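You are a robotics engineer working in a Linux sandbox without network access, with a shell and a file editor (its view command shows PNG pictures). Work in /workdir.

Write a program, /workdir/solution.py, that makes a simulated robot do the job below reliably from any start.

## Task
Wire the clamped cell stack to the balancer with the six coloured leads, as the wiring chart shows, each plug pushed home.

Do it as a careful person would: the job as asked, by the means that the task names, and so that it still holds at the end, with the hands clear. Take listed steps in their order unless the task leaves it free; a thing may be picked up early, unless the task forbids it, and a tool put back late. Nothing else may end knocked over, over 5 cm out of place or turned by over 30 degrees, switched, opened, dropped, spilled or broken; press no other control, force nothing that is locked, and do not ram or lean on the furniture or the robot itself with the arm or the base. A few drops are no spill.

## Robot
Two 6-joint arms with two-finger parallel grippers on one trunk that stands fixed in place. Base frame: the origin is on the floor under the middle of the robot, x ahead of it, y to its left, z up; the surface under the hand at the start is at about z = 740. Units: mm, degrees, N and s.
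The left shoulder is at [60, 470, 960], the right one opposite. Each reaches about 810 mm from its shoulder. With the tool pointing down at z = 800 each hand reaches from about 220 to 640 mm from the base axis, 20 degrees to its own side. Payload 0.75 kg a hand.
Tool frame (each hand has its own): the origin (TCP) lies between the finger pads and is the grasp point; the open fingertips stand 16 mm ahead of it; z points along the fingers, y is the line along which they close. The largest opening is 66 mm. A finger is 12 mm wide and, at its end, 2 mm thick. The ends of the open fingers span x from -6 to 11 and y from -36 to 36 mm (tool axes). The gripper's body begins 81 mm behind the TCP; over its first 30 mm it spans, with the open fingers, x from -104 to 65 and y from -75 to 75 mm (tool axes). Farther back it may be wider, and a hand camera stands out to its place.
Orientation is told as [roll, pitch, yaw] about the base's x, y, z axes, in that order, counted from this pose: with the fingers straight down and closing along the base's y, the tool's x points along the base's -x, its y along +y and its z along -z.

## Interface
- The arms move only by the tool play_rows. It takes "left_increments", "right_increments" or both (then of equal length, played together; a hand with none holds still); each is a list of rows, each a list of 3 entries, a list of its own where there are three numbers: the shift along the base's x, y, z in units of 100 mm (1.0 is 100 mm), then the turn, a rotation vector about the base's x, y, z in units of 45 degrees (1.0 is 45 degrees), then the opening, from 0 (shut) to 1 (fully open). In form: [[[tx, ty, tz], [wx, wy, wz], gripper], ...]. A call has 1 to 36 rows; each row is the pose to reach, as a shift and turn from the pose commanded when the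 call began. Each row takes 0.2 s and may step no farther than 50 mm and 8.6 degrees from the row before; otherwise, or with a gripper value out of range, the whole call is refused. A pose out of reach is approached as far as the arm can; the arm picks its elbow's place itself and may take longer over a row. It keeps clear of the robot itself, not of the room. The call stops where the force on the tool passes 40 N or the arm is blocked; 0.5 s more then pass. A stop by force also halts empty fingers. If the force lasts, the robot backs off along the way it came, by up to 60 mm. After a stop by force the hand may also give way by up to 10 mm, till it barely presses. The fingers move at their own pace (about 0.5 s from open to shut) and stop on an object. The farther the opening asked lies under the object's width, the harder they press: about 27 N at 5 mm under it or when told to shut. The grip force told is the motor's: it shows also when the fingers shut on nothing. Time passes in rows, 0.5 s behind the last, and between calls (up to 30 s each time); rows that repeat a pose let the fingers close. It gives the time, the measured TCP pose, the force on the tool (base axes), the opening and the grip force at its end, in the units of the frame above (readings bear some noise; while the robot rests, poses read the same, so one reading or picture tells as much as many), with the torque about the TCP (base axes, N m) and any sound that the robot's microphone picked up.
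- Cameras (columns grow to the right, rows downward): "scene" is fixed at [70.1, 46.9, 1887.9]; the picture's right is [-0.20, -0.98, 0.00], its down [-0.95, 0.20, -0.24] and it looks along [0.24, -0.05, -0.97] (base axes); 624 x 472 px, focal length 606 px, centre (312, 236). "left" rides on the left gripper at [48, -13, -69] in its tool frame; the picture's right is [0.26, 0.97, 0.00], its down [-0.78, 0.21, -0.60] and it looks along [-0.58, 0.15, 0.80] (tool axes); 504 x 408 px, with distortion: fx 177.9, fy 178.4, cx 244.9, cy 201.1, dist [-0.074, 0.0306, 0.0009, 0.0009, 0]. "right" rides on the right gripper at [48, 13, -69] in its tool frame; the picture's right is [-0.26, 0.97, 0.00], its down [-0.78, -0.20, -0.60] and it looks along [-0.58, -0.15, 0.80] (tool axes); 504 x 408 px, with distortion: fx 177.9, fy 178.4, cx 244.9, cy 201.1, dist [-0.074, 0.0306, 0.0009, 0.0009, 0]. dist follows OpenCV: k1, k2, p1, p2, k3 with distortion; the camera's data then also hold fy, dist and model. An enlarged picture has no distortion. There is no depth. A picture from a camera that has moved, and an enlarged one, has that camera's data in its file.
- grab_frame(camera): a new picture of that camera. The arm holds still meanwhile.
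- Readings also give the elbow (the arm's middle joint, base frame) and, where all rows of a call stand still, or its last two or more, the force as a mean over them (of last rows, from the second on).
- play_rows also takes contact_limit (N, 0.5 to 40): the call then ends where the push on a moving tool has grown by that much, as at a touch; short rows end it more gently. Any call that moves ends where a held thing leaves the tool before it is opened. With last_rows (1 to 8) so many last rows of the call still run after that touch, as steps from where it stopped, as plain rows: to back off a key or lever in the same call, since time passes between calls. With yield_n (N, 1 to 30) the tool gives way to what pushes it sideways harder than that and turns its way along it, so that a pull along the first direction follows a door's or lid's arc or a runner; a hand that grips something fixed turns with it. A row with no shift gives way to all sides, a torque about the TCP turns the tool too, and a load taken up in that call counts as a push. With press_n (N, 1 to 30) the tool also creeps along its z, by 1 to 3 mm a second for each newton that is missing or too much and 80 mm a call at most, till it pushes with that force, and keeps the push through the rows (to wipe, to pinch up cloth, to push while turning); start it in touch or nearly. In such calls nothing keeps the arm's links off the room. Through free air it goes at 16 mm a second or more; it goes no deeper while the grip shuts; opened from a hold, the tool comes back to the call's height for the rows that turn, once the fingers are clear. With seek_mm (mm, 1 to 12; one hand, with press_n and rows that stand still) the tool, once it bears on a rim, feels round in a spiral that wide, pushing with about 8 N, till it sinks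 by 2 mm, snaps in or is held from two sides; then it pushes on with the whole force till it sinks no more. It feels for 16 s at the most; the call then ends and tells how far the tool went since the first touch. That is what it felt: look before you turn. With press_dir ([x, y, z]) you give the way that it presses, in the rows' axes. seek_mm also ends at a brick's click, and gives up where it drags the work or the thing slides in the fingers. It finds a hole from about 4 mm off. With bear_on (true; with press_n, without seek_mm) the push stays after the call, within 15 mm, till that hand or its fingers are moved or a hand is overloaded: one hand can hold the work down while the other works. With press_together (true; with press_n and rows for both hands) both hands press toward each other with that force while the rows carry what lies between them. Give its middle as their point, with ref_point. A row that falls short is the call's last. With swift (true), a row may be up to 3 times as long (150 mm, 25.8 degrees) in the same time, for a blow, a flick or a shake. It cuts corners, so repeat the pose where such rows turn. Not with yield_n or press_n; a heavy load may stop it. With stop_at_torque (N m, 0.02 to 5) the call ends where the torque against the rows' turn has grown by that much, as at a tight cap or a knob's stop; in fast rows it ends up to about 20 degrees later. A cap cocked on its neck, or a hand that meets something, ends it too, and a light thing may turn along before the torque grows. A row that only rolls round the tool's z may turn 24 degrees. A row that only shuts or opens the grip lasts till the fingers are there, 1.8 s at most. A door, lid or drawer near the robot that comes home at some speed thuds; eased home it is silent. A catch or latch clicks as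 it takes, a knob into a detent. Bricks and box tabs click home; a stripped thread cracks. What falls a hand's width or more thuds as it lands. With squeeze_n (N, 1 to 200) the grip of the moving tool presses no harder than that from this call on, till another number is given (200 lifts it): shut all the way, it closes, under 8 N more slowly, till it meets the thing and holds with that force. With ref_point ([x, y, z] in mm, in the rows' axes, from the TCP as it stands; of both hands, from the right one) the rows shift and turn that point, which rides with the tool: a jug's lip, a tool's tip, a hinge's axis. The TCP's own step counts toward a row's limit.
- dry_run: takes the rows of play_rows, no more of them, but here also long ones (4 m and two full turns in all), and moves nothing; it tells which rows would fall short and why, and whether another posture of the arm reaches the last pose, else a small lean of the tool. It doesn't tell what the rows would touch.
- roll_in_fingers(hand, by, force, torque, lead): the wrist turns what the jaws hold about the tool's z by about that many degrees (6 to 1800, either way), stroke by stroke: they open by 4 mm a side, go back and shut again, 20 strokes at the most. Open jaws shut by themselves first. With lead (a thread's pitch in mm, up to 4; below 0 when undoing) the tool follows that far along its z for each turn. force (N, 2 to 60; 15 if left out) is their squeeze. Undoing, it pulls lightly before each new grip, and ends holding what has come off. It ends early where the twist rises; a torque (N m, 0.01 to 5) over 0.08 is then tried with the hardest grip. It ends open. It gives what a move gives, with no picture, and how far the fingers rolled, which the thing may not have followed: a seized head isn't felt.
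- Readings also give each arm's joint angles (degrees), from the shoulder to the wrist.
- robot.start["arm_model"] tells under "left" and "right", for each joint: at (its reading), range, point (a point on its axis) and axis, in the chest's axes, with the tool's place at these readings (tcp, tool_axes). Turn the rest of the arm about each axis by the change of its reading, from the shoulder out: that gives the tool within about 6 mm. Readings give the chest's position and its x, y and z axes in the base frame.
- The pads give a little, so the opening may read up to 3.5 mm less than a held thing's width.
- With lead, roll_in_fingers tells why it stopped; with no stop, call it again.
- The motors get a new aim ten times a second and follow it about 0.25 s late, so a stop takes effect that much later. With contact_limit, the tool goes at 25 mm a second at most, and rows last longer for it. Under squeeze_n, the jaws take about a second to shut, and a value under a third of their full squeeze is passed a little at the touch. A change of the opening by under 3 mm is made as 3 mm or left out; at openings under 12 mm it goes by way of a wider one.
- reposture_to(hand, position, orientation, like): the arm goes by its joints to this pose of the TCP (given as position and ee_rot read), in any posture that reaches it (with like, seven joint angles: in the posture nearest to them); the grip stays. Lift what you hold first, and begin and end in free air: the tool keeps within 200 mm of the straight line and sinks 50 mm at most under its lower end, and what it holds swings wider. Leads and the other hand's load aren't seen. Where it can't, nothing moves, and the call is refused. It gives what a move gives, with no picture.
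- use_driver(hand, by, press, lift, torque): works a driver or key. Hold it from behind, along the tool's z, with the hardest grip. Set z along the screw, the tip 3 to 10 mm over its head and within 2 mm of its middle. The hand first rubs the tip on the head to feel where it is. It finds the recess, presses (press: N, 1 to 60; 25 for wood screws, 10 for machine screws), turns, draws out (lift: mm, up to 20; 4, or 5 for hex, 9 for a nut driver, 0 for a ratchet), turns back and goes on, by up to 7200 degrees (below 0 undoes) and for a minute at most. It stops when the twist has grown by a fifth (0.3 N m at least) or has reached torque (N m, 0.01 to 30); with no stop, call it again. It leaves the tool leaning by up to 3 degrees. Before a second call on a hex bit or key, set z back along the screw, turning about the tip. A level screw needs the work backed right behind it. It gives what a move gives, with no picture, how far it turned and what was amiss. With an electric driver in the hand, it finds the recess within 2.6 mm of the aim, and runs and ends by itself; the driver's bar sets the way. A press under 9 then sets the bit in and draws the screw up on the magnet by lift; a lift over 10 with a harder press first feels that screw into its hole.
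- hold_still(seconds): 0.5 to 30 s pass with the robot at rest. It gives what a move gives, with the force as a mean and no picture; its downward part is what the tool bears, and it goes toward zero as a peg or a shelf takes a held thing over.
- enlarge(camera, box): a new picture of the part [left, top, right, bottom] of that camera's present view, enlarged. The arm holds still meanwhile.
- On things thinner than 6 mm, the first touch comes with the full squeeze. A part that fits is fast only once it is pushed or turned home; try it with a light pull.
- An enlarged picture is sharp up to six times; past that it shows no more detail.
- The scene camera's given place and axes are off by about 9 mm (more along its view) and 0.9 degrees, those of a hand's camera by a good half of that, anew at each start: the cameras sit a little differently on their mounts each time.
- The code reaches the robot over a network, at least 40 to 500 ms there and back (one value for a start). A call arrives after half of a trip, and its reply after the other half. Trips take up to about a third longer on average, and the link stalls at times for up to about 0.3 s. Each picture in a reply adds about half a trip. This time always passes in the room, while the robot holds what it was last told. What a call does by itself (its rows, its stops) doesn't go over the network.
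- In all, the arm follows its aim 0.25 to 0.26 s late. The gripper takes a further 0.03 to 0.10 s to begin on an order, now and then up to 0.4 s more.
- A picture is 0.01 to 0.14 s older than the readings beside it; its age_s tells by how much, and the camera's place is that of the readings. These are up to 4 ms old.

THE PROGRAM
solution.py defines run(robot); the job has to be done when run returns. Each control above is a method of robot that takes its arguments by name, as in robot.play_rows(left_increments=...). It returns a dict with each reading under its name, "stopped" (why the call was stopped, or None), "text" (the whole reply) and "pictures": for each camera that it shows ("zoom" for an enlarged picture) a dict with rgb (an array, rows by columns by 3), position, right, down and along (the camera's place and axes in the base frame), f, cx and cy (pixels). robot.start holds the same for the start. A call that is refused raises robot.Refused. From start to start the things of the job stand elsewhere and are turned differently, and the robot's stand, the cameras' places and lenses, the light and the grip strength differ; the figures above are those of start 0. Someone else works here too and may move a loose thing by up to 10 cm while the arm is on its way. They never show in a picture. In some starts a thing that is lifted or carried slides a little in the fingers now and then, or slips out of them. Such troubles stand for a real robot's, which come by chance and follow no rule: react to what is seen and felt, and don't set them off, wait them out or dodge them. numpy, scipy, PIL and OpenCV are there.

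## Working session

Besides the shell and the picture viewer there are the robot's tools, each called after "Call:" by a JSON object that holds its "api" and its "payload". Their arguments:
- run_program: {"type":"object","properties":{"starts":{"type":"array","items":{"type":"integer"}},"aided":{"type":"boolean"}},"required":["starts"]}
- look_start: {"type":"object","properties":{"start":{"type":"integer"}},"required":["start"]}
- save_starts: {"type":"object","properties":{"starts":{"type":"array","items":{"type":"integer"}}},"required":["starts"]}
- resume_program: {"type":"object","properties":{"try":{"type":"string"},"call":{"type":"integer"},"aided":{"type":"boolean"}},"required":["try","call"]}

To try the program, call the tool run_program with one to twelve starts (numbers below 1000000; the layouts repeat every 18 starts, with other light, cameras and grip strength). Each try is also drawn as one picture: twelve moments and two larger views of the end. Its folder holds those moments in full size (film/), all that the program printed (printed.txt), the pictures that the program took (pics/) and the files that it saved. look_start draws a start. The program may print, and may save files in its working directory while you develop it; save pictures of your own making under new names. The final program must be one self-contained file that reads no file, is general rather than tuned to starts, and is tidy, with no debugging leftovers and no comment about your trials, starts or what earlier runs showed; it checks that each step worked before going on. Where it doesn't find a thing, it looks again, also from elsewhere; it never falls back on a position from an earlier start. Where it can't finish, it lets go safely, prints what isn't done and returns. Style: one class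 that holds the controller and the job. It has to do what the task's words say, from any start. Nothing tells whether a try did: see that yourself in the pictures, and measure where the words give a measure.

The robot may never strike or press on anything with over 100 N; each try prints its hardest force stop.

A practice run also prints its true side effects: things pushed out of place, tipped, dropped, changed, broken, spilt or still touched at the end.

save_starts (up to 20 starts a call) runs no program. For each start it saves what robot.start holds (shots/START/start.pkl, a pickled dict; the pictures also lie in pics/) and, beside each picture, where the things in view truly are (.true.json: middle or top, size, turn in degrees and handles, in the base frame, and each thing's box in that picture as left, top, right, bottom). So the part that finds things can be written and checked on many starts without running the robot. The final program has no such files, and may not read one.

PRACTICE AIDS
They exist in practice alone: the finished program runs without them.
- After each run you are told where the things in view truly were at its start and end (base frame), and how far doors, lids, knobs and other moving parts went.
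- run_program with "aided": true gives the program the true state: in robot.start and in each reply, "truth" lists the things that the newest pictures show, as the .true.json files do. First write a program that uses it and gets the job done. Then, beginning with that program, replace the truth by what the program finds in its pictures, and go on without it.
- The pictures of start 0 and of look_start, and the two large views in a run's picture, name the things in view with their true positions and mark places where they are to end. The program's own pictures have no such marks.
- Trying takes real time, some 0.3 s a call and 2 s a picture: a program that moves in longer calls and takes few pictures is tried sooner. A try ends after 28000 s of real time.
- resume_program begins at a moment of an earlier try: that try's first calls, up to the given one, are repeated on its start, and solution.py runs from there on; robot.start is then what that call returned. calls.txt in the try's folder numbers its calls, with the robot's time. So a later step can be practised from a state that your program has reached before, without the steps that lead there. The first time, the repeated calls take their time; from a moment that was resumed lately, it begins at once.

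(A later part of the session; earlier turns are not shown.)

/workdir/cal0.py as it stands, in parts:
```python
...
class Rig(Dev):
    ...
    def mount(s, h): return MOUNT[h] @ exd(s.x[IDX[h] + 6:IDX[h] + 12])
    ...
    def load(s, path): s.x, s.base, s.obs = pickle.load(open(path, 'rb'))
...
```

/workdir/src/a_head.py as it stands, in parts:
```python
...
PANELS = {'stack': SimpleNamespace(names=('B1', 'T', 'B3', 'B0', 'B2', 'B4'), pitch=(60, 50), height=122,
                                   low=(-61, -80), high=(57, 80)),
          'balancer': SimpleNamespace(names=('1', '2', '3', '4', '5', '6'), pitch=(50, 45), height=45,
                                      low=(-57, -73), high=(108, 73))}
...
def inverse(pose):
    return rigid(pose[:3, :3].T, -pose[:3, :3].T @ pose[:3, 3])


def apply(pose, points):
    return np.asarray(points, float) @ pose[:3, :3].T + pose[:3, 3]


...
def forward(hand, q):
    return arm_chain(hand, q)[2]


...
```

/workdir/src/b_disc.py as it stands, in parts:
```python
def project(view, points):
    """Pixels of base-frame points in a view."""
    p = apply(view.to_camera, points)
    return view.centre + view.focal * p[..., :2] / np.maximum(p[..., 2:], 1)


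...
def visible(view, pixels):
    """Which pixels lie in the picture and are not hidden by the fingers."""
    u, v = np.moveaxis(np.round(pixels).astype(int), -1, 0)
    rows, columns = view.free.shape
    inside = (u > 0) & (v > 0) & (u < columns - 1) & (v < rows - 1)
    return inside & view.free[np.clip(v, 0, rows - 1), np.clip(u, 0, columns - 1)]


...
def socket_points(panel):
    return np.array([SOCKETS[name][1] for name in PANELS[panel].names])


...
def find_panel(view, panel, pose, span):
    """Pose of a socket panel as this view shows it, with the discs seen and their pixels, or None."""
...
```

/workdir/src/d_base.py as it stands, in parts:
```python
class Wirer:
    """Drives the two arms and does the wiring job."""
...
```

Call:
{"api": "run_program", "payload": {"starts": [1,15], "aided": true}}

```text
start 1: the program ran to its end; ended at 106 s after 73 calls; force stops 0; side effects: none; picture: runs/017_start1/film.png
truly, at the start (base frame, mm): green lead middle [618.0, 432.0, 743.0]; green plug middle [479.0, 390.0, 746.0], turned -64.0 degrees; green plug middle [498.0, 351.0, 746.0], turned -64.0 degrees; white lead middle [492.0, 258.0, 743.0]; white plug middle [349.0, 278.0, 746.0], turned -89.0 degrees; white plug middle [349.0, 234.0, 746.0], turned -89.0 degrees; black lead middle [499.0, 154.0, 743.0]; black plug middle [384.0, 147.0, 746.0], turned -107.0 degrees; black plug middle [370.0, 105.0, 746.0], turned -107.0 degrees; blue lead middle [641.0, -268.0, 743.0]; blue plug middle [494.0, -253.0, 746.0], turned -79.0 degrees; blue plug middle [503.0, -296.0, 746.0], turned -79.0 degrees; red lead middle [493.0, -325.0, 745.0]; red plug middle [374.0, -241.0, 746.0], turned -94.0 degrees; red plug middle [371.0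, -284.0, 746.0], turned -94.0 degrees; yellow lead middle [493.0, -305.0, 743.0]
truly, at the end (base frame, mm): green lead middle [618.0, 432.0, 743.0]; green plug middle [479.0, 390.0, 746.0], turned -64.0 degrees; green plug middle [498.0, 351.0, 746.0], turned -64.0 degrees; white lead middle [492.0, 258.0, 743.0]; white plug middle [349.0, 278.0, 746.0], turned -89.0 degrees; white plug middle [349.0, 234.0, 746.0], turned -89.0 degrees; black lead middle [499.0, 154.0, 743.0]; black plug middle [384.0, 147.0, 746.0], turned -107.0 degrees; black plug middle [370.0, 105.0, 746.0], turned -107.0 degrees; blue lead middle [641.0, -268.0, 743.0]; blue plug middle [494.0, -253.0, 746.0], turned -79.0 degrees; blue plug middle [503.0, -296.0, 746.0], turned -79.0 degrees; red lead middle [493.0, -325.0, 745.0]; red plug middle [374.0, -241.0, 746.0], turned -94.0 degrees; red plug middle [371.0, -284.0, 746.0], turned -94.0 degrees; yellow lead middle [493.0, -305.0, 743.0]

start 15: the program ran to its end; ended at 113 s after 73 calls; force stops 0; side effects: none; picture: runs/017_start15/film.png
truly, at the start (base frame, mm): green lead middle [560.0, 185.0, 743.0]; green plug middle [439.0, 265.0, 746.0], turned -115.0 degrees; green plug middle [421.0, 225.0, 746.0], turned -115.0 degrees; white lead middle [457.0, 213.0, 747.0]; white plug middle [315.0, 204.0, 746.0], turned -78.0 degrees; white plug middle [324.0, 161.0, 746.0], turned -78.0 degrees; black lead middle [369.0, -141.0, 767.0]; black plug middle [315.0, -25.0, 746.0], turned -100.0 degrees; black plug middle [307.0, -68.0, 746.0], turned -100.0 degrees; blue lead middle [449.0, -377.0, 743.0]; blue plug middle [304.0, -357.0, 746.0], turned -83.0 degrees; blue plug middle [309.0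, -401.0, 746.0], turned -83.0 degrees; red lead middle [467.0, -481.0, 743.0]; red plug middle [327.0, -446.0, 746.0], turned -95.0 degrees; red plug middle [323.0, -490.0, 746.0], turned -95.0 degrees; yellow lead middle [489.0, -623.0, 743.0]
truly, at the end (base frame, mm): green lead middle [560.0, 185.0, 743.0]; green plug middle [439.0, 265.0, 746.0], turned -115.0 degrees; green plug middle [421.0, 225.0, 746.0], turned -115.0 degrees; white lead middle [457.0, 213.0, 747.0]; white plug middle [315.0, 204.0, 746.0], turned -78.0 degrees; white plug middle [324.0, 161.0, 746.0], turned -78.0 degrees; black lead middle [369.0, -141.0, 767.0]; black plug middle [315.0, -25.0, 746.0], turned -100.0 degrees; black plug middle [307.0, -68.0, 746.0], turned -100.0 degrees; blue lead middle [449.0, -377.0, 743.0]; blue plug middle [304.0, -357.0, 746.0], turned -83.0 degrees; blue plug middle [309.0, -401.0, 746.0], turned -83.0 degrees; red lead middle [467.0, -481.0, 743.0]; red plug middle [327.0, -446.0, 746.0], turned -95.0 degrees; red plug middle [323.0, -490.0, 746.0], turned -95.0 degrees; yellow lead middle [489.0, -623.0, 743.0]
```

```bash
cd /workdir; cat runs/017_start1/out.txt runs/017_start15/out.txt; ls runs/017_start1; tail -3 runs/017_start1/calls.txt | cut -c1-200; cat > lib.py <<'EOF'
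import pickle, sys, glob
src = ''.join(open(f).read() for f in sorted(glob.glob('/workdir/src/[a-h]_*.py')))
exec(src)
np.set_printoptions(precision=2, suppress=True, linewidth=220)
def views(run):
    out = []
    with open('/workdir/runs/%s/views.pkl' % run, 'rb') as f:
        while True:
            try: d = pickle.load(f)
            except EOFError: break
            v = SimpleNamespace(**d); v.rgb = v.image; v.image = np.float32(v.image)
            v.free = np.unpackbits(v.free)[:v.image.shape[0] * v.image.shape[1]].reshape(v.image.shape[:2]) > 0
            out.append(v)
    return out
def wirer(v):
    w = Wirer.__new__(Wirer); vars(w).update(pickle.loads(v.state)); return w
def sheet(ims, cols, path='/workdir/tmp/a.png', scale=1.0):
    ims = [np.uint8(np.clip(i, 0, 255)) for i in ims]; ims = [np.dstack([i] * 3) if i.ndim == 2 else i for i in ims]
    if scale != 1: ims = [cv2.resize(i, None, fx=scale, fy=scale, interpolation=cv2.INTER_AREA) for i in ims]
    h = max(i.shape[0] for i in ims); w = max(i.shape[1] for i in ims)
    S = np.zeros((h * ((len(ims) + cols - 1) // cols), w * cols, 3), np.uint8)
    for k, i in enumerate(ims): S[k // cols * h:k // cols * h + i.shape[0], k % cols * w:k % cols * w + i.shape[1]] = i
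    cv2.imwrite(path, S[..., ::-1])
def label(im, t):
    im = np.ascontiguousarray(np.uint8(np.clip(im, 0, 255))); cv2.putText(im, str(t), (4, 16), 0, .55, (255, 0, 255), 2); return im
def outline(v):
    im = v.rgb.copy(); e = v.free ^ ndimage.binary_erosion(v.free, border_value=1); im[e] = (255, 0, 255); return im
EOF
cat > m11.py <<'EOF'
from lib import *
ims = []
for r in ('017_start1', '017_start15'):
    V = views(r); ims += [label(outline(v), v.n) for v in V[:2] + V[-4:]]
sheet(ims, 4, scale=.9)
EOF
python3 m11.py
```

```text
{'balancer': (array([ 475.1 , -169.01,  785.55]), np.float64(-0.054000051304618664)), 'stack': (array([481.1 ,  30.61, 862.11]), np.float64(0.029131349889367313))} 740.3283189400777 {'left': array([-0.85, -0.2 , -0.01,  3.38,  1.52,  2.98]), 'right': array([-0.85,  0.12,  0.15,  0.79,  2.66,  1.08])}
MARK cal call 63 t 92.5
MARK end call 73 t 105.8
{'balancer': (array([ 427.91, -268.67,  785.06]), np.float64(-0.39472712616294325)), 'stack': (array([434.45, -68.81, 862.24]), np.float64(-0.3530850798143456))} 740.1492530717007 {'left': array([ 0.12, -0.12, -0.22,  1.28, -0.53,  3.95]), 'right': array([ 0.4 ,  0.12, -0.07, -2.27,  1.37,  0.48])}
MARK cal call 63 t 99.1
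MARK end call 73 t 113.1
calls.txt
film
film.png
out.txt
pics
printed.txt
solution.py
state_63.pkl
state_73.pkl
views.pkl
71 102.5 s play_rows
72 102.7 s enlarge
73 105.8 s play_rows
```

View /workdir/tmp/a.png

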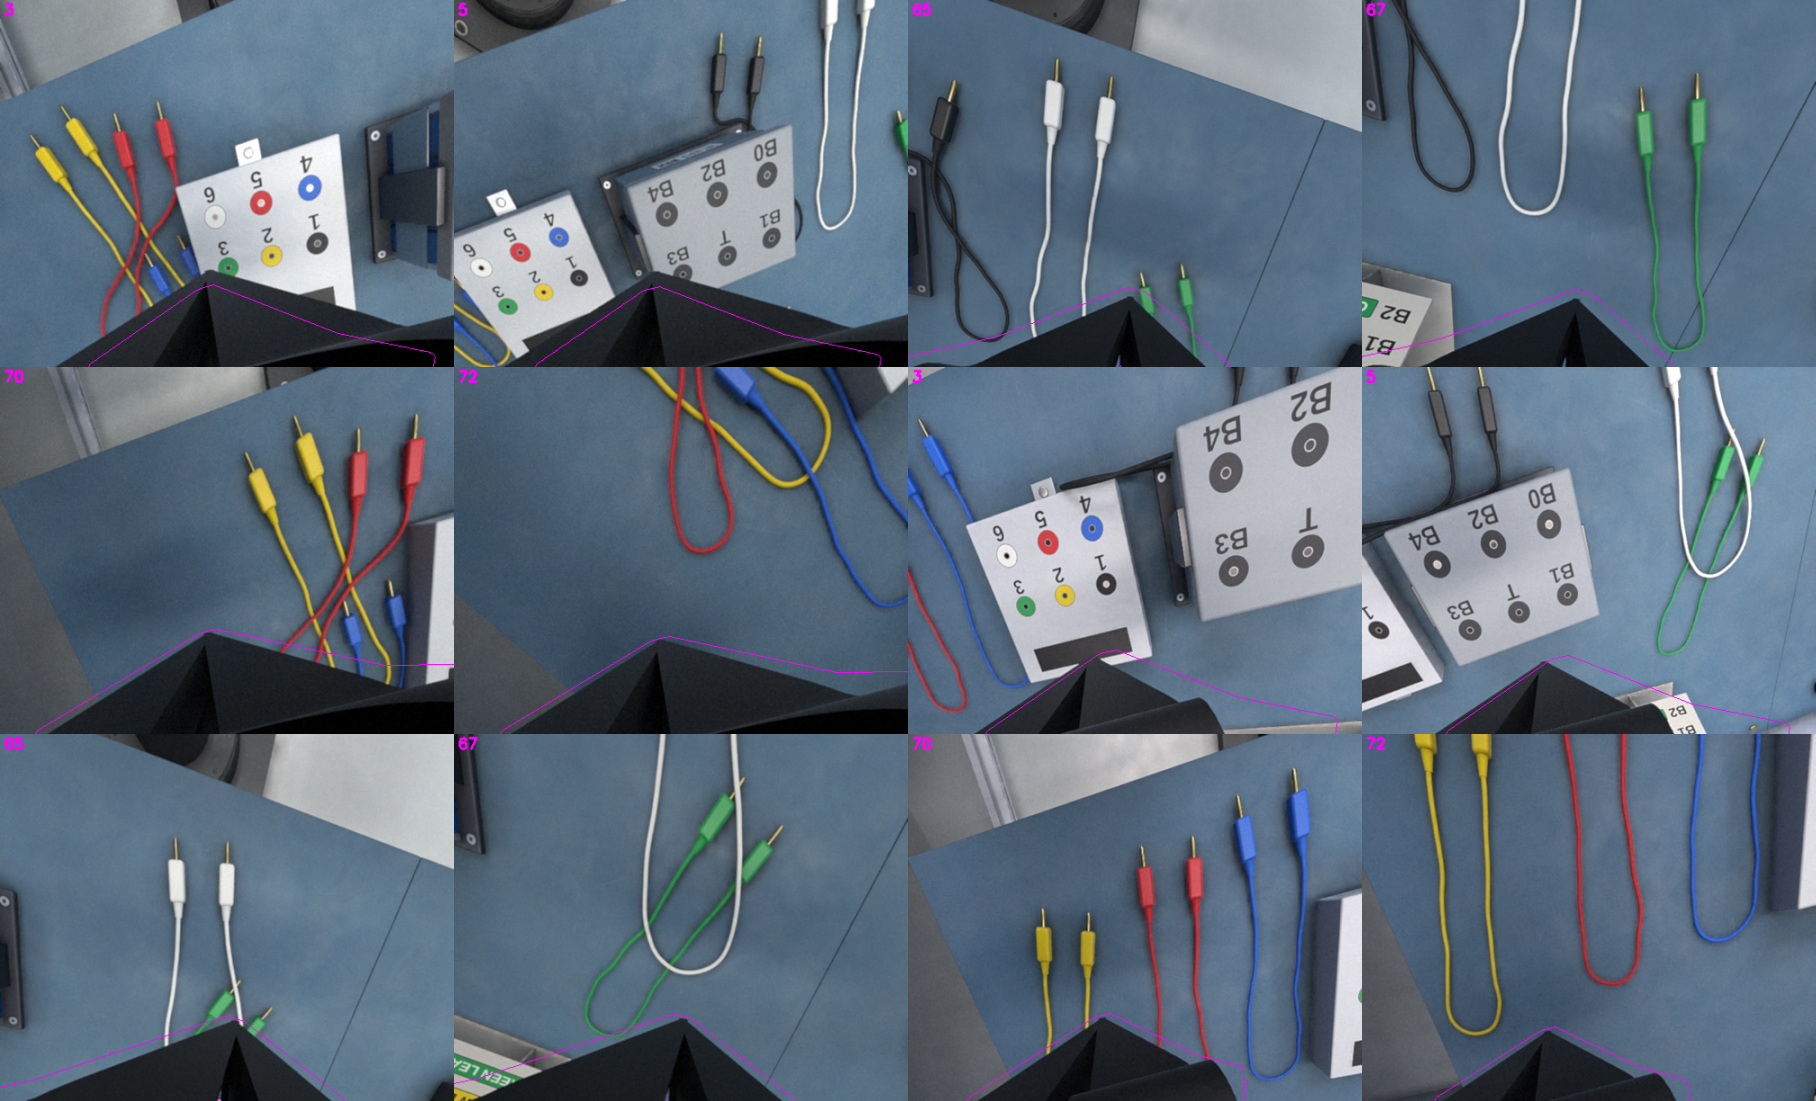

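Call:
{"api": "run_program", "payload": {"starts": [0,2,6,9,11,13,17,22,25,34], "aided": true}}

```text
start 0: the program ran to its end; ended at 100 s after 73 calls; force stops 0; side effects: none; picture: runs/018_start0/film.png
truly, at the start (base frame, mm): green lead middle [522.0, 424.0, 743.0]; green plug middle [378.0, 419.0, 746.0], turned -80.0 degrees; green plug middle [386.0, 376.0, 746.0], turned -80.0 degrees; white lead middle [504.0, 276.0, 745.0]; white plug middle [356.0, 283.0, 747.0], turned -84.0 degrees; white plug middle [369.0, 237.0, 746.0], turned -89.0 degrees; black lead middle [418.0, 254.0, 743.0]; black plug middle [278.0, 219.0, 746.0], turned -68.0 degrees; black plug middle [294.0, 179.0, 746.0], turned -71.0 degrees; blue lead middle [388.0, -277.0, 752.0]; blue plug middle [283.0, -229.0, 746.0], turned -79.0 degrees; blue plug middle [291.0, -273.0, 746.0], turned -80.0 degrees; red lead middle [560.0, -422.0, 743.0]; red plug middle [430.0, -359.0, 746.0], turned -107.0 degrees; red plug middle [417.0, -401.0, 746.0], turned -107.0 degrees; yellow lead middle [427.0, -349.0, 745.0]
truly, at the end (base frame, mm): green lead middle [522.0, 424.0, 743.0]; green plug middle [378.0, 419.0, 746.0], turned -80.0 degrees; green plug middle [386.0, 376.0, 746.0], turned -80.0 degrees; white lead middle [504.0, 276.0, 745.0]; white plug middle [356.0, 283.0, 747.0], turned -84.0 degrees; white plug middle [369.0, 237.0, 746.0], turned -89.0 degrees; black lead middle [418.0, 254.0, 743.0]; black plug middle [278.0, 219.0, 746.0], turned -68.0 degrees; black plug middle [294.0, 179.0, 746.0], turned -71.0 degrees; blue lead middle [388.0, -277.0, 752.0]; blue plug middle [283.0, -229.0, 746.0], turned -79.0 degrees; blue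 plug middle [291.0, -273.0, 746.0], turned -80.0 degrees; red lead middle [560.0, -422.0, 743.0]; red plug middle [430.0, -359.0, 746.0], turned -107.0 degrees; red plug middle [417.0, -401.0, 746.0], turned -107.0 degrees; yellow lead middle [427.0, -349.0, 745.0]

start 2: the program ran to its end; ended at 115 s after 87 calls; force stops 0; side effects: none; picture: runs/018_start2/film.png
truly, at the start (base frame, mm): green lead middle [612.0, 274.0, 744.0]; green plug middle [474.0, 315.0, 747.0], turned -98.0 degrees; green plug middle [467.0, 271.0, 747.0], turned -98.0 degrees; white lead middle [463.0, 261.0, 743.0]; white plug middle [323.0, 223.0, 746.0], turned -66.0 degrees; white plug middle [341.0, 183.0, 746.0], turned -66.0 degrees; black lead middle [552.0, 93.0, 743.0]; black plug middle [423.0, 158.0, 746.0], turned -108.0 degrees; black plug middle [410.0, 116.0, 746.0], turned -108.0 degrees; blue lead middle [621.0, -353.0, 743.0]; blue plug middle [470.0, -335.0, 746.0], turned -87.0 degrees; blue plug middle [485.0, -384.0, 746.0], turned -91.0 degrees; red lead middle [478.0, -387.0, 743.0]; red plug middle [333.0, -393.0, 746.0], turned -79.0 degrees; red plug middle [342.0, -436.0, 746.0], turned -79.0 degrees; yellow lead middle [602.0, -473.0, 743.0]
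truly, at the end (base frame, mm): green lead middle [612.0, 274.0, 744.0]; green plug middle [474.0, 315.0, 747.0], turned -98.0 degrees; green plug middle [467.0, 271.0, 747.0], turned -98.0 degrees; white lead middle [463.0, 261.0, 743.0]; white plug middle [323.0, 223.0, 746.0], turned -66.0 degrees; white plug middle [341.0, 183.0, 746.0], turned -66.0 degrees; black lead middle [552.0, 93.0, 743.0]; black plug middle [423.0, 158.0, 746.0], turned -108.0 degrees; black plug middle [410.0, 116.0, 746.0], turned -108.0 degrees; blue lead middle [621.0, -353.0, 743.0]; blue plug middle [470.0, -335.0, 746.0], turned -87.0 degrees; blue plug middle [485.0, -384.0, 746.0], turned -91.0 degrees; red lead middle [478.0, -387.0, 743.0]; red plug middle [333.0, -393.0, 746.0], turned -79.0 degrees; red plug middle [342.0, -436.0, 746.0], turned -79.0 degrees; yellow lead middle [602.0, -473.0, 743.0]

start 6: the program ran to its end; ended at 130 s after 73 calls; force stops 0; side effects: none; picture: runs/018_start6/film.png
truly, at the start (base frame, mm): green lead middle [497.0, 331.0, 743.0]; green plug middle [352.0, 336.0, 746.0], turned -83.0 degrees; green plug middle [357.0, 293.0, 746.0], turned -83.0 degrees; white lead middle [612.0, 215.0, 743.0]; white plug middle [469.0, 234.0, 746.0], turned -89.0 degrees; white plug middle [470.0, 190.0, 746.0], turned -89.0 degrees; black lead middle [494.0, 100.0, 743.0]; black plug middle [360.0, 122.0, 746.0], turned -106.0 degrees; black plug middle [348.0, 80.0, 746.0], turned -106.0 degrees; blue lead middle [487.0, -322.0, 744.0]; blue plug middle [366.0, -265.0, 746.0], turned -62.0 degrees; blue plug middle [386.0, -305.0, 746.0], turned -64.0 degrees; red lead middle [514.0, -357.0, 743.0]; red plug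 middle [369.0, -360.0, 746.0], turned -80.0 degrees; red plug middle [377.0, -404.0, 746.0], turned -80.0 degrees; yellow lead middle [555.0, -478.0, 743.0]
truly, at the end (base frame, mm): green lead middle [497.0, 331.0, 743.0]; green plug middle [352.0, 336.0, 746.0], turned -83.0 degrees; green plug middle [357.0, 293.0, 746.0], turned -83.0 degrees; white lead middle [612.0, 215.0, 743.0]; white plug middle [469.0, 234.0, 746.0], turned -89.0 degrees; white plug middle [470.0, 190.0, 746.0], turned -89.0 degrees; black lead middle [494.0, 100.0, 743.0]; black plug middle [360.0, 122.0, 746.0], turned -106.0 degrees; black plug middle [348.0, 80.0, 746.0], turned -106.0 degrees; blue lead middle [487.0, -322.0, 744.0]; blue plug middle [366.0, -265.0, 746.0], turned -62.0 degrees; blue plug middle [386.0, -305.0, 746.0], turned -64.0 degrees; red lead middle [514.0, -357.0, 743.0]; red plug middle [369.0, -360.0, 746.0], turned -80.0 degrees; red plug middle [377.0, -404.0, 746.0], turned -80.0 degrees; yellow lead middle [555.0, -478.0, 743.0]

start 9: the program ran to its end; ended at 105 s after 73 calls; force stops 0; side effects: none; picture: runs/018_start9/film.png
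truly, at the start (base frame, mm): green lead middle [556.0, 398.0, 744.0]; green plug middle [417.0, 361.0, 746.0], turned -64.0 degrees; green plug middle [434.0, 321.0, 746.0], turned -67.0 degrees; white lead middle [478.0, 342.0, 743.0]; white plug middle [339.0, 290.0, 746.0], turned -61.0 degrees; white plug middle [367.0, 255.0, 746.0], turned -64.0 degrees; black lead middle [460.0, 212.0, 743.0]; black plug middle [316.0, 195.0, 746.0], turned -74.0 degrees; black plug middle [328.0, 152.0, 746.0], turned -74.0 degrees; blue lead middle [443.0, -288.0, 743.0]; blue plug middle [297.0, -275.0, 746.0], turned -82.0 degrees; blue plug middle [303.0, -319.0, 746.0], turned -82.0 degrees; red lead middle [459.0, -402.0, 743.0]; red plug middle [320.0, -362.0, 746.0], turned -97.0 degrees; red plug middle [314.0, -406.0, 746.0], turned -97.0 degrees; yellow lead middle [619.0, -555.0, 743.0]
truly, at the end (base frame, mm): green lead middle [556.0, 398.0, 744.0]; green plug middle [417.0, 361.0, 746.0], turned -64.0 degrees; green plug middle [434.0, 321.0, 746.0], turned -67.0 degrees; white lead middle [478.0, 342.0, 743.0]; white plug middle [339.0, 290.0, 746.0], turned -61.0 degrees; white plug middle [367.0, 255.0, 746.0], turned -64.0 degrees; black lead middle [460.0, 212.0, 743.0]; black plug middle [316.0, 195.0, 746.0], turned -74.0 degrees; black plug middle [328.0, 152.0, 746.0], turned -74.0 degrees; blue lead middle [443.0, -288.0, 743.0]; blue plug middle [297.0, -275.0, 746.0], turned -82.0 degrees; blue plug middle [303.0, -319.0, 746.0], turned -82.0 degrees; red lead middle [459.0, -402.0, 743.0]; red plug middle [320.0, -362.0, 746.0], turned -97.0 degrees; red plug middle [314.0, -406.0, 746.0], turned -97.0 degrees; yellow lead middle [619.0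, -555.0, 743.0]

start 11: the program ran to its end; ended at 96 s after 73 calls; force stops 0; side effects: none; picture: runs/018_start11/film.png
truly, at the start (base frame, mm): green lead middle [532.0, 338.0, 743.0]; green plug middle [402.0, 401.0, 746.0], turned -107.0 degrees; green plug middle [389.0, 359.0, 746.0], turned -107.0 degrees; white lead middle [445.0, 195.0, 743.0]; white plug middle [324.0, 274.0, 746.0], turned -114.0 degrees; white plug middle [306.0, 234.0, 746.0], turned -114.0 degrees; black lead middle [463.0, 147.0, 748.0]; black plug middle [327.0, 174.0, 746.0], turned -103.0 degrees; black plug middle [317.0, 132.0, 746.0], turned -103.0 degrees; blue lead middle [539.0, -287.0, 744.0]; blue plug middle [390.0, -276.0, 746.0], turned -90.0 degrees; blue plug middle [404.0, -313.0, 746.0], turned -90.0 degrees; red lead middle [457.0, -317.0, 743.0]; red plug middle [311.0, -315.0, 746.0], turned -81.0 degrees; red plug middle [319.0, -359.0, 746.0], turned -84.0 degrees; yellow lead middle [619.0, -439.0, 743.0]
truly, at the end (base frame, mm): green lead middle [532.0, 338.0, 743.0]; green plug middle [402.0, 401.0, 746.0], turned -107.0 degrees; green plug middle [389.0, 359.0, 746.0], turned -107.0 degrees; white lead middle [445.0, 195.0, 743.0]; white plug middle [324.0, 274.0, 746.0], turned -114.0 degrees; white plug middle [306.0, 234.0, 746.0], turned -114.0 degrees; black lead middle [463.0, 147.0, 748.0]; black plug middle [327.0, 174.0, 746.0], turned -103.0 degrees; black plug middle [317.0, 132.0, 746.0], turned -103.0 degrees; blue lead middle [539.0, -287.0, 744.0]; blue plug middle [390.0, -276.0, 746.0], turned -90.0 degrees; blue plug middle [404.0, -313.0, 746.0], turned -90.0 degrees; red lead middle [457.0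, -317.0, 743.0]; red plug middle [311.0, -315.0, 746.0], turned -81.0 degrees; red plug middle [319.0, -359.0, 746.0], turned -84.0 degrees; yellow lead middle [619.0, -439.0, 743.0]

start 13: the program ran to its end; ended at 99 s after 73 calls; force stops 0; side effects: none; picture: runs/018_start13/film.png
truly, at the start (base frame, mm): green lead middle [600.0, 270.0, 745.0]; green plug middle [493.0, 368.0, 747.0], turned -122.0 degrees; green plug middle [469.0, 330.0, 746.0], turned -122.0 degrees; white lead middle [519.0, 290.0, 744.0]; white plug middle [375.0, 295.0, 746.0], turned -83.0 degrees; white plug middle [380.0, 252.0, 746.0], turned -83.0 degrees; black lead middle [552.0, 209.0, 743.0]; black plug middle [410.0, 192.0, 746.0], turned -76.0 degrees; black plug middle [420.0, 149.0, 746.0], turned -74.0 degrees; blue lead middle [485.0, -223.0, 777.0]; blue plug middle [365.0, -250.0, 746.0], turned -75.0 degrees; blue plug middle [377.0, -293.0, 746.0], turned -75.0 degrees; red lead middle [490.0, -307.0, 743.0]; red plug middle [354.0, -355.0, 746.0], turned -62.0 degrees; red plug middle [375.0, -394.0, 746.0], turned -62.0 degrees; yellow lead middle [636.0, -566.0, 743.0]
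truly, at the end (base frame, mm): green lead middle [600.0, 270.0, 745.0]; green plug middle [493.0, 368.0, 747.0], turned -122.0 degrees; green plug middle [469.0, 330.0, 746.0], turned -122.0 degrees; white lead middle [519.0, 290.0, 744.0]; white plug middle [375.0, 295.0, 746.0], turned -83.0 degrees; white plug middle [380.0, 252.0, 746.0], turned -83.0 degrees; black lead middle [552.0, 209.0, 743.0]; black plug middle [410.0, 192.0, 746.0], turned -76.0 degrees; black plug middle [420.0, 149.0, 746.0], turned -74.0 degrees; blue lead middle [485.0, -223.0, 777.0]; blue plug middle [365.0, -250.0, 746.0], turned -75.0 degrees; blue plug middle [377.0, -293.0, 746.0], turned -75.0 degrees; red lead middle [490.0, -307.0, 743.0]; red plug middle [354.0, -355.0, 746.0], turned -62.0 degrees; red plug middle [375.0, -394.0, 746.0], turned -62.0 degrees; yellow lead middle [636.0, -566.0, 743.0]

start 17: the program ran to its end; ended at 131 s after 87 calls; force stops 0; side effects: none; picture: runs/018_start17/film.png
truly, at the start (base frame, mm): green lead middle [598.0, 319.0, 743.0]; green plug middle [458.0, 351.0, 746.0], turned -94.0 degrees; green plug middle [454.0, 307.0, 746.0], turned -94.0 degrees; white lead middle [497.0, 229.0, 744.0]; white plug middle [348.0, 256.0, 746.0], turned -93.0 degrees; white plug middle [361.0, 220.0, 746.0], turned -91.0 degrees; black lead middle [490.0, 153.0, 744.0]; black plug middle [352.0, 135.0, 746.0], turned -74.0 degrees; black plug middle [354.0, 90.0, 746.0], turned -73.0 degrees; blue lead middle [387.0, -312.0, 745.0]; blue plug middle [297.0, -207.0, 746.0], turned -89.0 degrees; blue plug middle [298.0, -251.0, 746.0], turned -89.0 degrees; red lead middle [473.0, -376.0, 744.0]; red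 plug middle [331.0, -348.0, 746.0], turned -93.0 degrees; red plug middle [330.0, -392.0, 746.0], turned -92.0 degrees; yellow lead middle [447.0, -453.0, 743.0]
truly, at the end (base frame, mm): green lead middle [598.0, 319.0, 743.0]; green plug middle [458.0, 351.0, 746.0], turned -94.0 degrees; green plug middle [454.0, 307.0, 746.0], turned -94.0 degrees; white lead middle [497.0, 229.0, 744.0]; white plug middle [348.0, 256.0, 746.0], turned -93.0 degrees; white plug middle [361.0, 220.0, 746.0], turned -91.0 degrees; black lead middle [490.0, 153.0, 744.0]; black plug middle [352.0, 135.0, 746.0], turned -74.0 degrees; black plug middle [354.0, 90.0, 746.0], turned -73.0 degrees; blue lead middle [387.0, -312.0, 745.0]; blue plug middle [297.0, -207.0, 746.0], turned -89.0 degrees; blue plug middle [298.0, -251.0, 746.0], turned -89.0 degrees; red lead middle [473.0, -376.0, 744.0]; red plug middle [331.0, -348.0, 746.0], turned -93.0 degrees; red plug middle [330.0, -392.0, 746.0], turned -92.0 degrees; yellow lead middle [447.0, -453.0, 743.0]

start 22: the program ran to its end; ended at 113 s after 87 calls; force stops 0; side effects: none; picture: runs/018_start22/film.png
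truly, at the start (base frame, mm): green lead middle [623.0, 443.0, 743.0]; green plug middle [483.0, 408.0, 746.0], turned -67.0 degrees; green plug middle [500.0, 367.0, 746.0], turned -67.0 degrees; white lead middle [534.0, 311.0, 743.0]; white plug middle [395.0, 353.0, 746.0], turned -98.0 degrees; white plug middle [389.0, 309.0, 746.0], turned -98.0 degrees; black lead middle [473.0, 213.0, 743.0]; black plug middle [354.0, 168.0, 746.0], turned -81.0 degrees; black plug middle [361.0, 124.0, 746.0], turned -81.0 degrees; blue lead middle [629.0, -244.0, 743.0]; blue plug middle [484.0, -240.0, 746.0], turned -83.0 degrees; blue plug middle [490.0, -283.0, 746.0], turned -83.0 degrees; red lead middle [520.0, -343.0, 743.0]; red plug middle [385.0, -289.0, 746.0], turned -102.0 degrees; red plug middle [376.0, -332.0, 746.0], turned -102.0 degrees; yellow lead middle [640.0, -344.0, 744.0]
truly, at the end (base frame, mm): green lead middle [623.0, 443.0, 743.0]; green plug middle [483.0, 408.0, 746.0], turned -67.0 degrees; green plug middle [500.0, 367.0, 746.0], turned -67.0 degrees; white lead middle [534.0, 311.0, 743.0]; white plug middle [395.0, 353.0, 746.0], turned -98.0 degrees; white plug middle [389.0, 309.0, 746.0], turned -98.0 degrees; black lead middle [473.0, 213.0, 743.0]; black plug middle [354.0, 168.0, 746.0], turned -81.0 degrees; black plug middle [361.0, 124.0, 746.0], turned -81.0 degrees; blue lead middle [629.0, -244.0, 743.0]; blue plug middle [484.0, -240.0, 746.0], turned -83.0 degrees; blue plug middle [490.0, -283.0, 746.0], turned -83.0 degrees; red lead middle [520.0, -343.0, 743.0]; red plug middle [385.0, -289.0, 746.0], turned -102.0 degrees; red plug middle [376.0, -332.0, 746.0], turned -102.0 degrees; yellow lead middle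 [640.0, -344.0, 744.0]

start 25: the program ran to its end; ended at 141 s after 88 calls; force stops 0; side effects: none; picture: runs/018_start25/film.png
truly, at the start (base frame, mm): green lead middle [536.0, 266.0, 743.0]; green plug middle [397.0, 303.0, 746.0], turned -97.0 degrees; green plug middle [390.0, 259.0, 746.0], turned -93.0 degrees; white lead middle [550.0, 211.0, 744.0]; white plug middle [401.0, 199.0, 746.0], turned -83.0 degrees; white plug middle [421.0, 157.0, 746.0], turned -74.0 degrees; black lead middle [516.0, 78.0, 743.0]; black plug middle [376.0, 112.0, 746.0], turned -95.0 degrees; black plug middle [372.0, 69.0, 746.0], turned -95.0 degrees; blue lead middle [501.0, -371.0, 743.0]; blue plug middle [356.0, -376.0, 746.0], turned -79.0 degrees; blue plug middle [364.0, -419.0, 746.0], turned -79.0 degrees; red lead middle [396.0, -481.0, 743.0]; red plug middle [261.0, -439.0, 746.0], turned -105.0 degrees; red plug middle [249.0, -481.0, 746.0], turned -105.0 degrees; yellow lead middle [574.0, -565.0, 743.0]
truly, at the end (base frame, mm): green lead middle [536.0, 266.0, 743.0]; green plug middle [397.0, 303.0, 746.0], turned -97.0 degrees; green plug middle [390.0, 259.0, 746.0], turned -93.0 degrees; white lead middle [550.0, 211.0, 744.0]; white plug middle [401.0, 199.0, 746.0], turned -83.0 degrees; white plug middle [421.0, 157.0, 746.0], turned -74.0 degrees; black lead middle [516.0, 78.0, 743.0]; black plug middle [376.0, 112.0, 746.0], turned -95.0 degrees; black plug middle [372.0, 69.0, 746.0], turned -95.0 degrees; blue lead middle [501.0, -371.0, 743.0]; blue plug middle [356.0, -376.0, 746.0], turned -79.0 degrees; blue plug middle [364.0, -419.0, 746.0], turned -79.0 degrees; red lead middle [396.0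, -481.0, 743.0]; red plug middle [261.0, -439.0, 746.0], turned -105.0 degrees; red plug middle [249.0, -481.0, 746.0], turned -105.0 degrees; yellow lead middle [574.0, -565.0, 743.0]

start 34: the program ran to its end; ended at 98 s after 73 calls; force stops 0; side effects: none; picture: runs/018_start34/film.png
truly, at the start (base frame, mm): green lead middle [578.0, 213.0, 744.0]; green plug middle [447.0, 275.0, 746.0], turned -106.0 degrees; green plug middle [437.0, 237.0, 747.0], turned -106.0 degrees; white lead middle [495.0, 205.0, 746.0]; white plug middle [351.0, 198.0, 746.0], turned -80.0 degrees; white plug middle [356.0, 172.0, 746.0], turned -82.0 degrees; black lead middle [476.0, 157.0, 743.0]; black plug middle [342.0, 100.0, 746.0], turned -61.0 degrees; black plug middle [366.0, 63.0, 746.0], turned -60.0 degrees; blue lead middle [481.0, -430.0, 743.0]; blue plug middle [367.0, -363.0, 746.0], turned -96.0 degrees; blue plug middle [330.0, -398.0, 746.0], turned -114.0 degrees; red lead middle [515.0, -434.0, 745.0]; red plug middle [381.0, -470.0, 747.0], turned -64.0 degrees; red plug middle [379.0, -490.0, 746.0], turned -73.0 degrees; yellow lead middle [518.0, -653.0, 743.0]
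truly, at the end (base frame, mm): green lead middle [578.0, 213.0, 744.0]; green plug middle [447.0, 275.0, 746.0], turned -106.0 degrees; green plug middle [437.0, 237.0, 747.0], turned -106.0 degrees; white lead middle [495.0, 205.0, 746.0]; white plug middle [351.0, 198.0, 746.0], turned -80.0 degrees; white plug middle [356.0, 172.0, 746.0], turned -82.0 degrees; black lead middle [476.0, 157.0, 743.0]; black plug middle [342.0, 100.0, 746.0], turned -61.0 degrees; black plug middle [366.0, 63.0, 746.0], turned -60.0 degrees; blue lead middle [481.0, -430.0, 743.0]; blue plug middle [367.0, -363.0, 746.0], turned -96.0 degrees; blue plug middle [330.0, -398.0, 746.0], turned -114.0 degrees; red lead middle [515.0, -434.0, 745.0]; red plug middle [381.0, -470.0, 747.0], turned -64.0 degrees; red plug middle [379.0, -490.0, 746.0], turned -73.0 degrees; yellow lead middle [518.0, -653.0, 743.0]
```

```bash
cd /workdir; for r in runs/018_*; do echo $r $(head -1 $r/out.txt | sed 's/np.float64//g; s/array//g' | cut -c1-260); done; cat > m12.py <<'EOF'
from lib import *
import os
runs = sorted(os.path.basename(r) for r in glob.glob('runs/01[78]_*'))
ims = []
for r in runs:
    V = views(r); ims += [label(outline(v), r + ' %d' % v.n) for v in (V[-4], V[-2])]
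sheet(ims, 6, scale=.62)
EOF
python3 m12.py
```

```text
runs/018_start0 {'balancer': (([ 387.85, -160.88, 785.73]), (0.674303622912897)), 'stack': (([390.69, 38.94, 862.26]), (0.7396018060418986))} 740.4959032729914 {'left': ([-0.81, -0.11, -0.08, 1.09, 0.2 , -4.8 ]), 'right': ([-0.05, 0.03, 0.07, 1.37, -2.08, -3.61])}
runs/018_start11 {'balancer': (([ 432.53, -161.32, 784.58]), (0.4803431613913564)), 'stack': (([435.52, 38.88, 861.24]), (0.4688148343121787))} 739.4093714658991 {'left': ([-0.69, -0.2 , 0.51, 0.39, 0.93, 1.12]), 'right': ([ 0.69, 0.09, -0.08, -0.21, -0.7 , -4.38])}
runs/018_start13 {'balancer': (([ 477.2 , -167.91, 784.76]), (-0.13445357709499325)), 'stack': (([482.75, 32.01, 861.81]), (-0.10749783620684214))} 739.7830048781293 {'left': ([-0.18, 0.06, -0.22, 1.38, 1.21, -2.34]), 'right': ([ 0.16, 0.21, 0.11, -1.18, 1.66, -1.92])}
runs/018_start17 {'balancer': (([ 438.33, -216.66, 785.73]), (-0.19173948550136574)), 'stack': (([444.07, -17.32, 862.16]), (-0.10846693421672664))} 740.4438392075176 {'left': ([-1.94, -0.36, 0.28, 5.78, -1.56, -0.91]), 'right': ([-1.25, 0.17, -0.38, 2.67, -0.24, 0.92])}
runs/018_start2 {'balancer': (([ 435.27, -212.98, 784.51]), (0.5540125575343947)), 'stack': (([437.88, -12.92, 861.05]), (0.5155966305435636))} 739.2806619090679 {'left': ([ 0.49, 0.31, -0.44, -2.41, 0.72, 1.75]), 'right': ([ 2.02, 0.3 , -0.19, -4.45, -1.85, -4.9 ])}
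runs/018_start22 {'balancer': (([ 480.43, -108.18, 786.04]), (0.6097673117219972)), 'stack': (([483. , 91.01, 862.86]), (0.7897652037581603))} 740.9491902817601 {'left': ([-1.34, -0.21, 0.09, 1.61, 2.81, -1.23]), 'right': ([-1.23, -0.32, 0.13, 5.21, -0.25, 2.88])}
runs/018_start25 {'balancer': (([ 390.78, -275.82, 785.8 ]), (-0.5733650161398309)), 'stack': (([392.55, -54.13, 861.23]), (0.5461517504198206))} 740.0138668412494 {'left': ([ 0.2 , 0.19, 0.13, -4.81, 1.69, -2.57]), 'right': ([ 0.7 , -0.01, -0.08, -5.63, -1.24, -0.42])}
runs/018_start34 {'balancer': (([ 433.55, -261.77, 784.14]), (0.2593501292370258)), 'stack': (([437.09, -61.42, 860.78]), (0.23548159671849))} 738.9614084850048 {'left': ([-0.05, 0.14, 0.24, -1.09, 0.74, 1.28]), 'right': ([ 0.74, 0.55, -0.77, -0.79, 0.44, -2.44])}
runs/018_start6 {'balancer': (([ 484.83, -209.12, 785.5 ]), (0.9388583320461394)), 'stack': (([486.7 , -8.81, 862.27]), (0.9528036940605714))} 740.3862761942889 {'left': ([-0.91, -0.17, 0.24, 0.4 , 1.63, -0.29]), 'right': ([ 0.96, 0.05, -0.12, -0.56, -1.92, 0.78])}
runs/018_start9 {'balancer': (([ 431.12, -165.54, 784.98]), (-0.08380754827329287)), 'stack': (([436.44, 34.34, 862.08]), (-0.0857584729184106))} 740.0322480755246 {'left': ([ 0.48, 0.05, -0.26, -1.09, 0.04, -0.17]), 'right': ([-0.29, -0.09, 0.2 , 0.5 , -0.22, -1.95])}
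```

View /workdir/tmp/a.png

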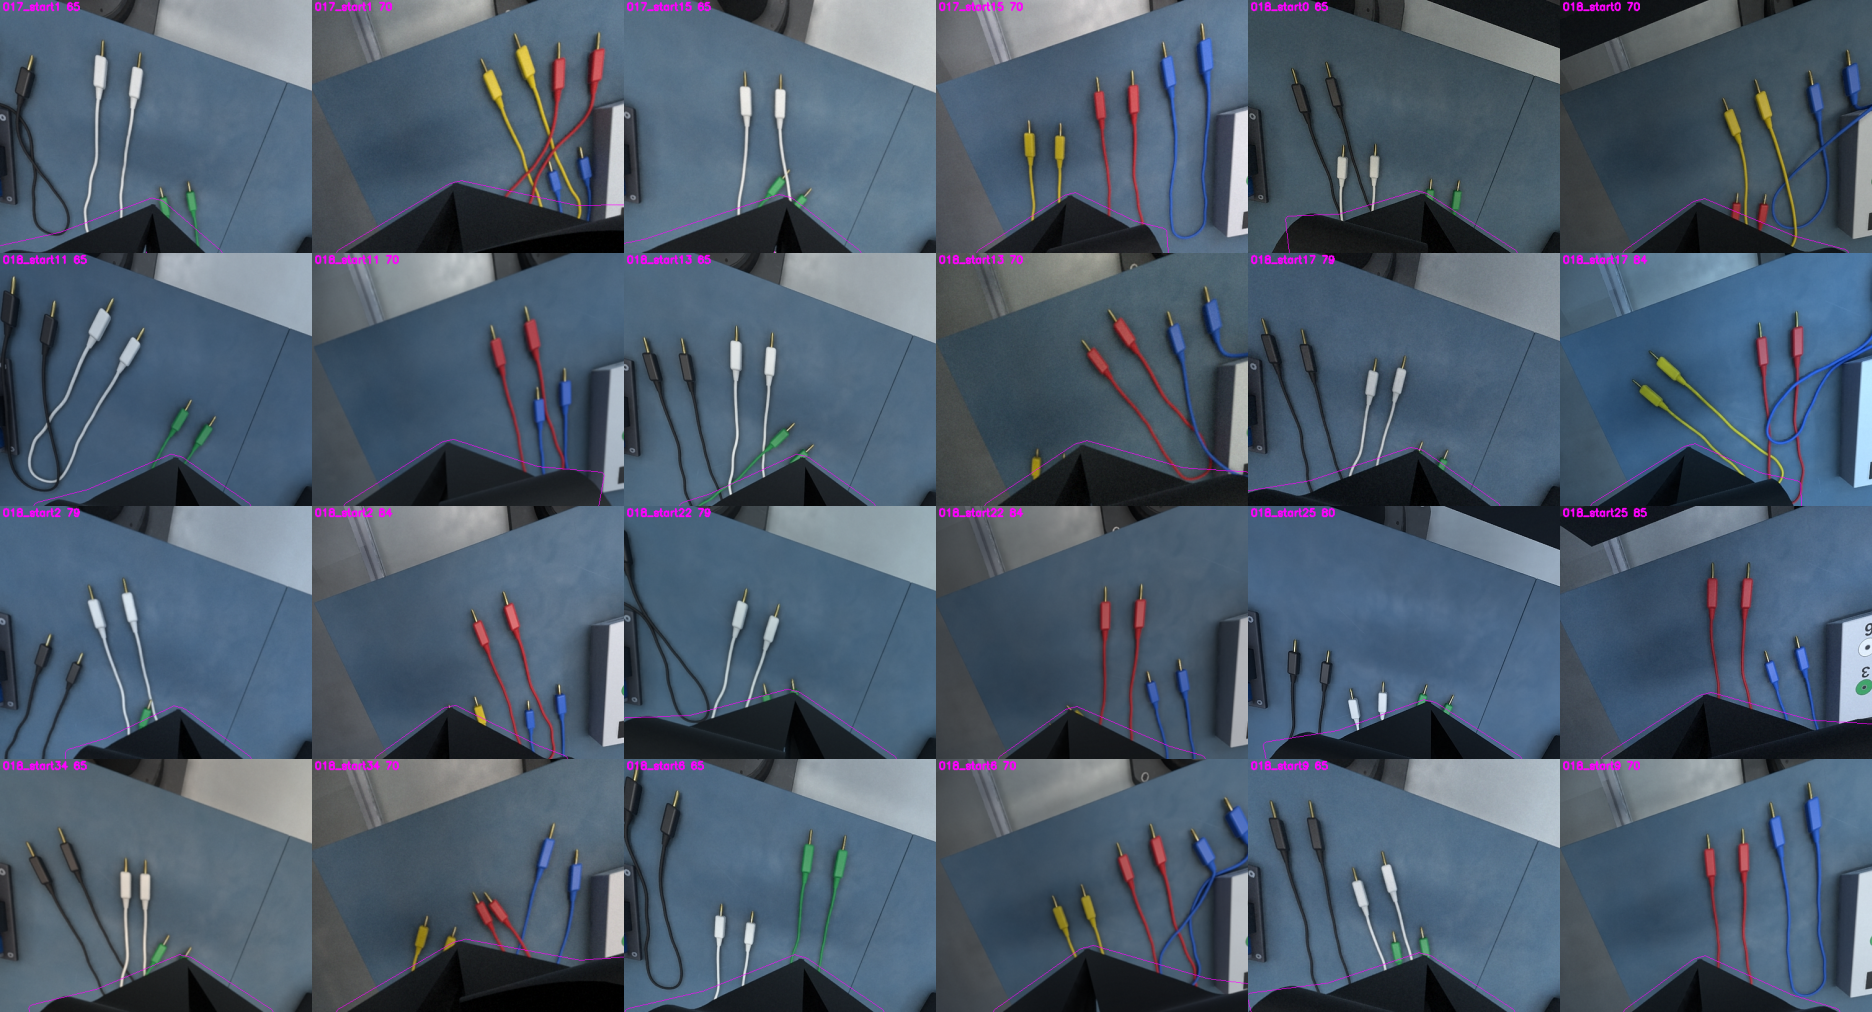

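```bash
cd /workdir && cat runs/018_start25/out.txt | cut -c1-200; cat > m13.py <<'EOF'
from lib import *
V = views(sys.argv[1]); w = wirer(V[-1]); ims = []
for v in V[:-4]:
    w0 = wirer(v); im = v.rgb.copy(); msg = ''
    v.camera = forward(v.hand, v.q + w.offsets[v.hand]) @ w.mount[v.hand]; v.to_camera = inverse(v.camera)
    for key in PANELS:
        for p in project(v, apply(w.panel[key], socket_points(key))): cv2.circle(im, tuple(np.int32(p)), 4, (255, 0, 255), -1)
        if visible(v, project(v, w.panel[key][:3, 3])):
            f = find_panel(v, key, w.panel[key], 40); msg += ' %s' % (None if not f else (f[0][:3, 3] - w.panel[key][:3, 3]).round(1))
    ims.append(label(im, '%d %s' % (v.n, v.hand[0]) + msg))
sheet(ims, 7, scale=.52)
EOF
python3 m13.py 018_start25
```

```text
{'balancer': (array([ 390.78, -275.82,  785.8 ]), np.float64(-0.5733650161398309)), 'stack': (array([392.55, -54.13, 861.23]), np.float64(0.5461517504198206))} 740.0138668412494 {'left': array([ 0.2 ,
MARK cal call 78 t 128.4
MARK end call 88 t 140.8
```

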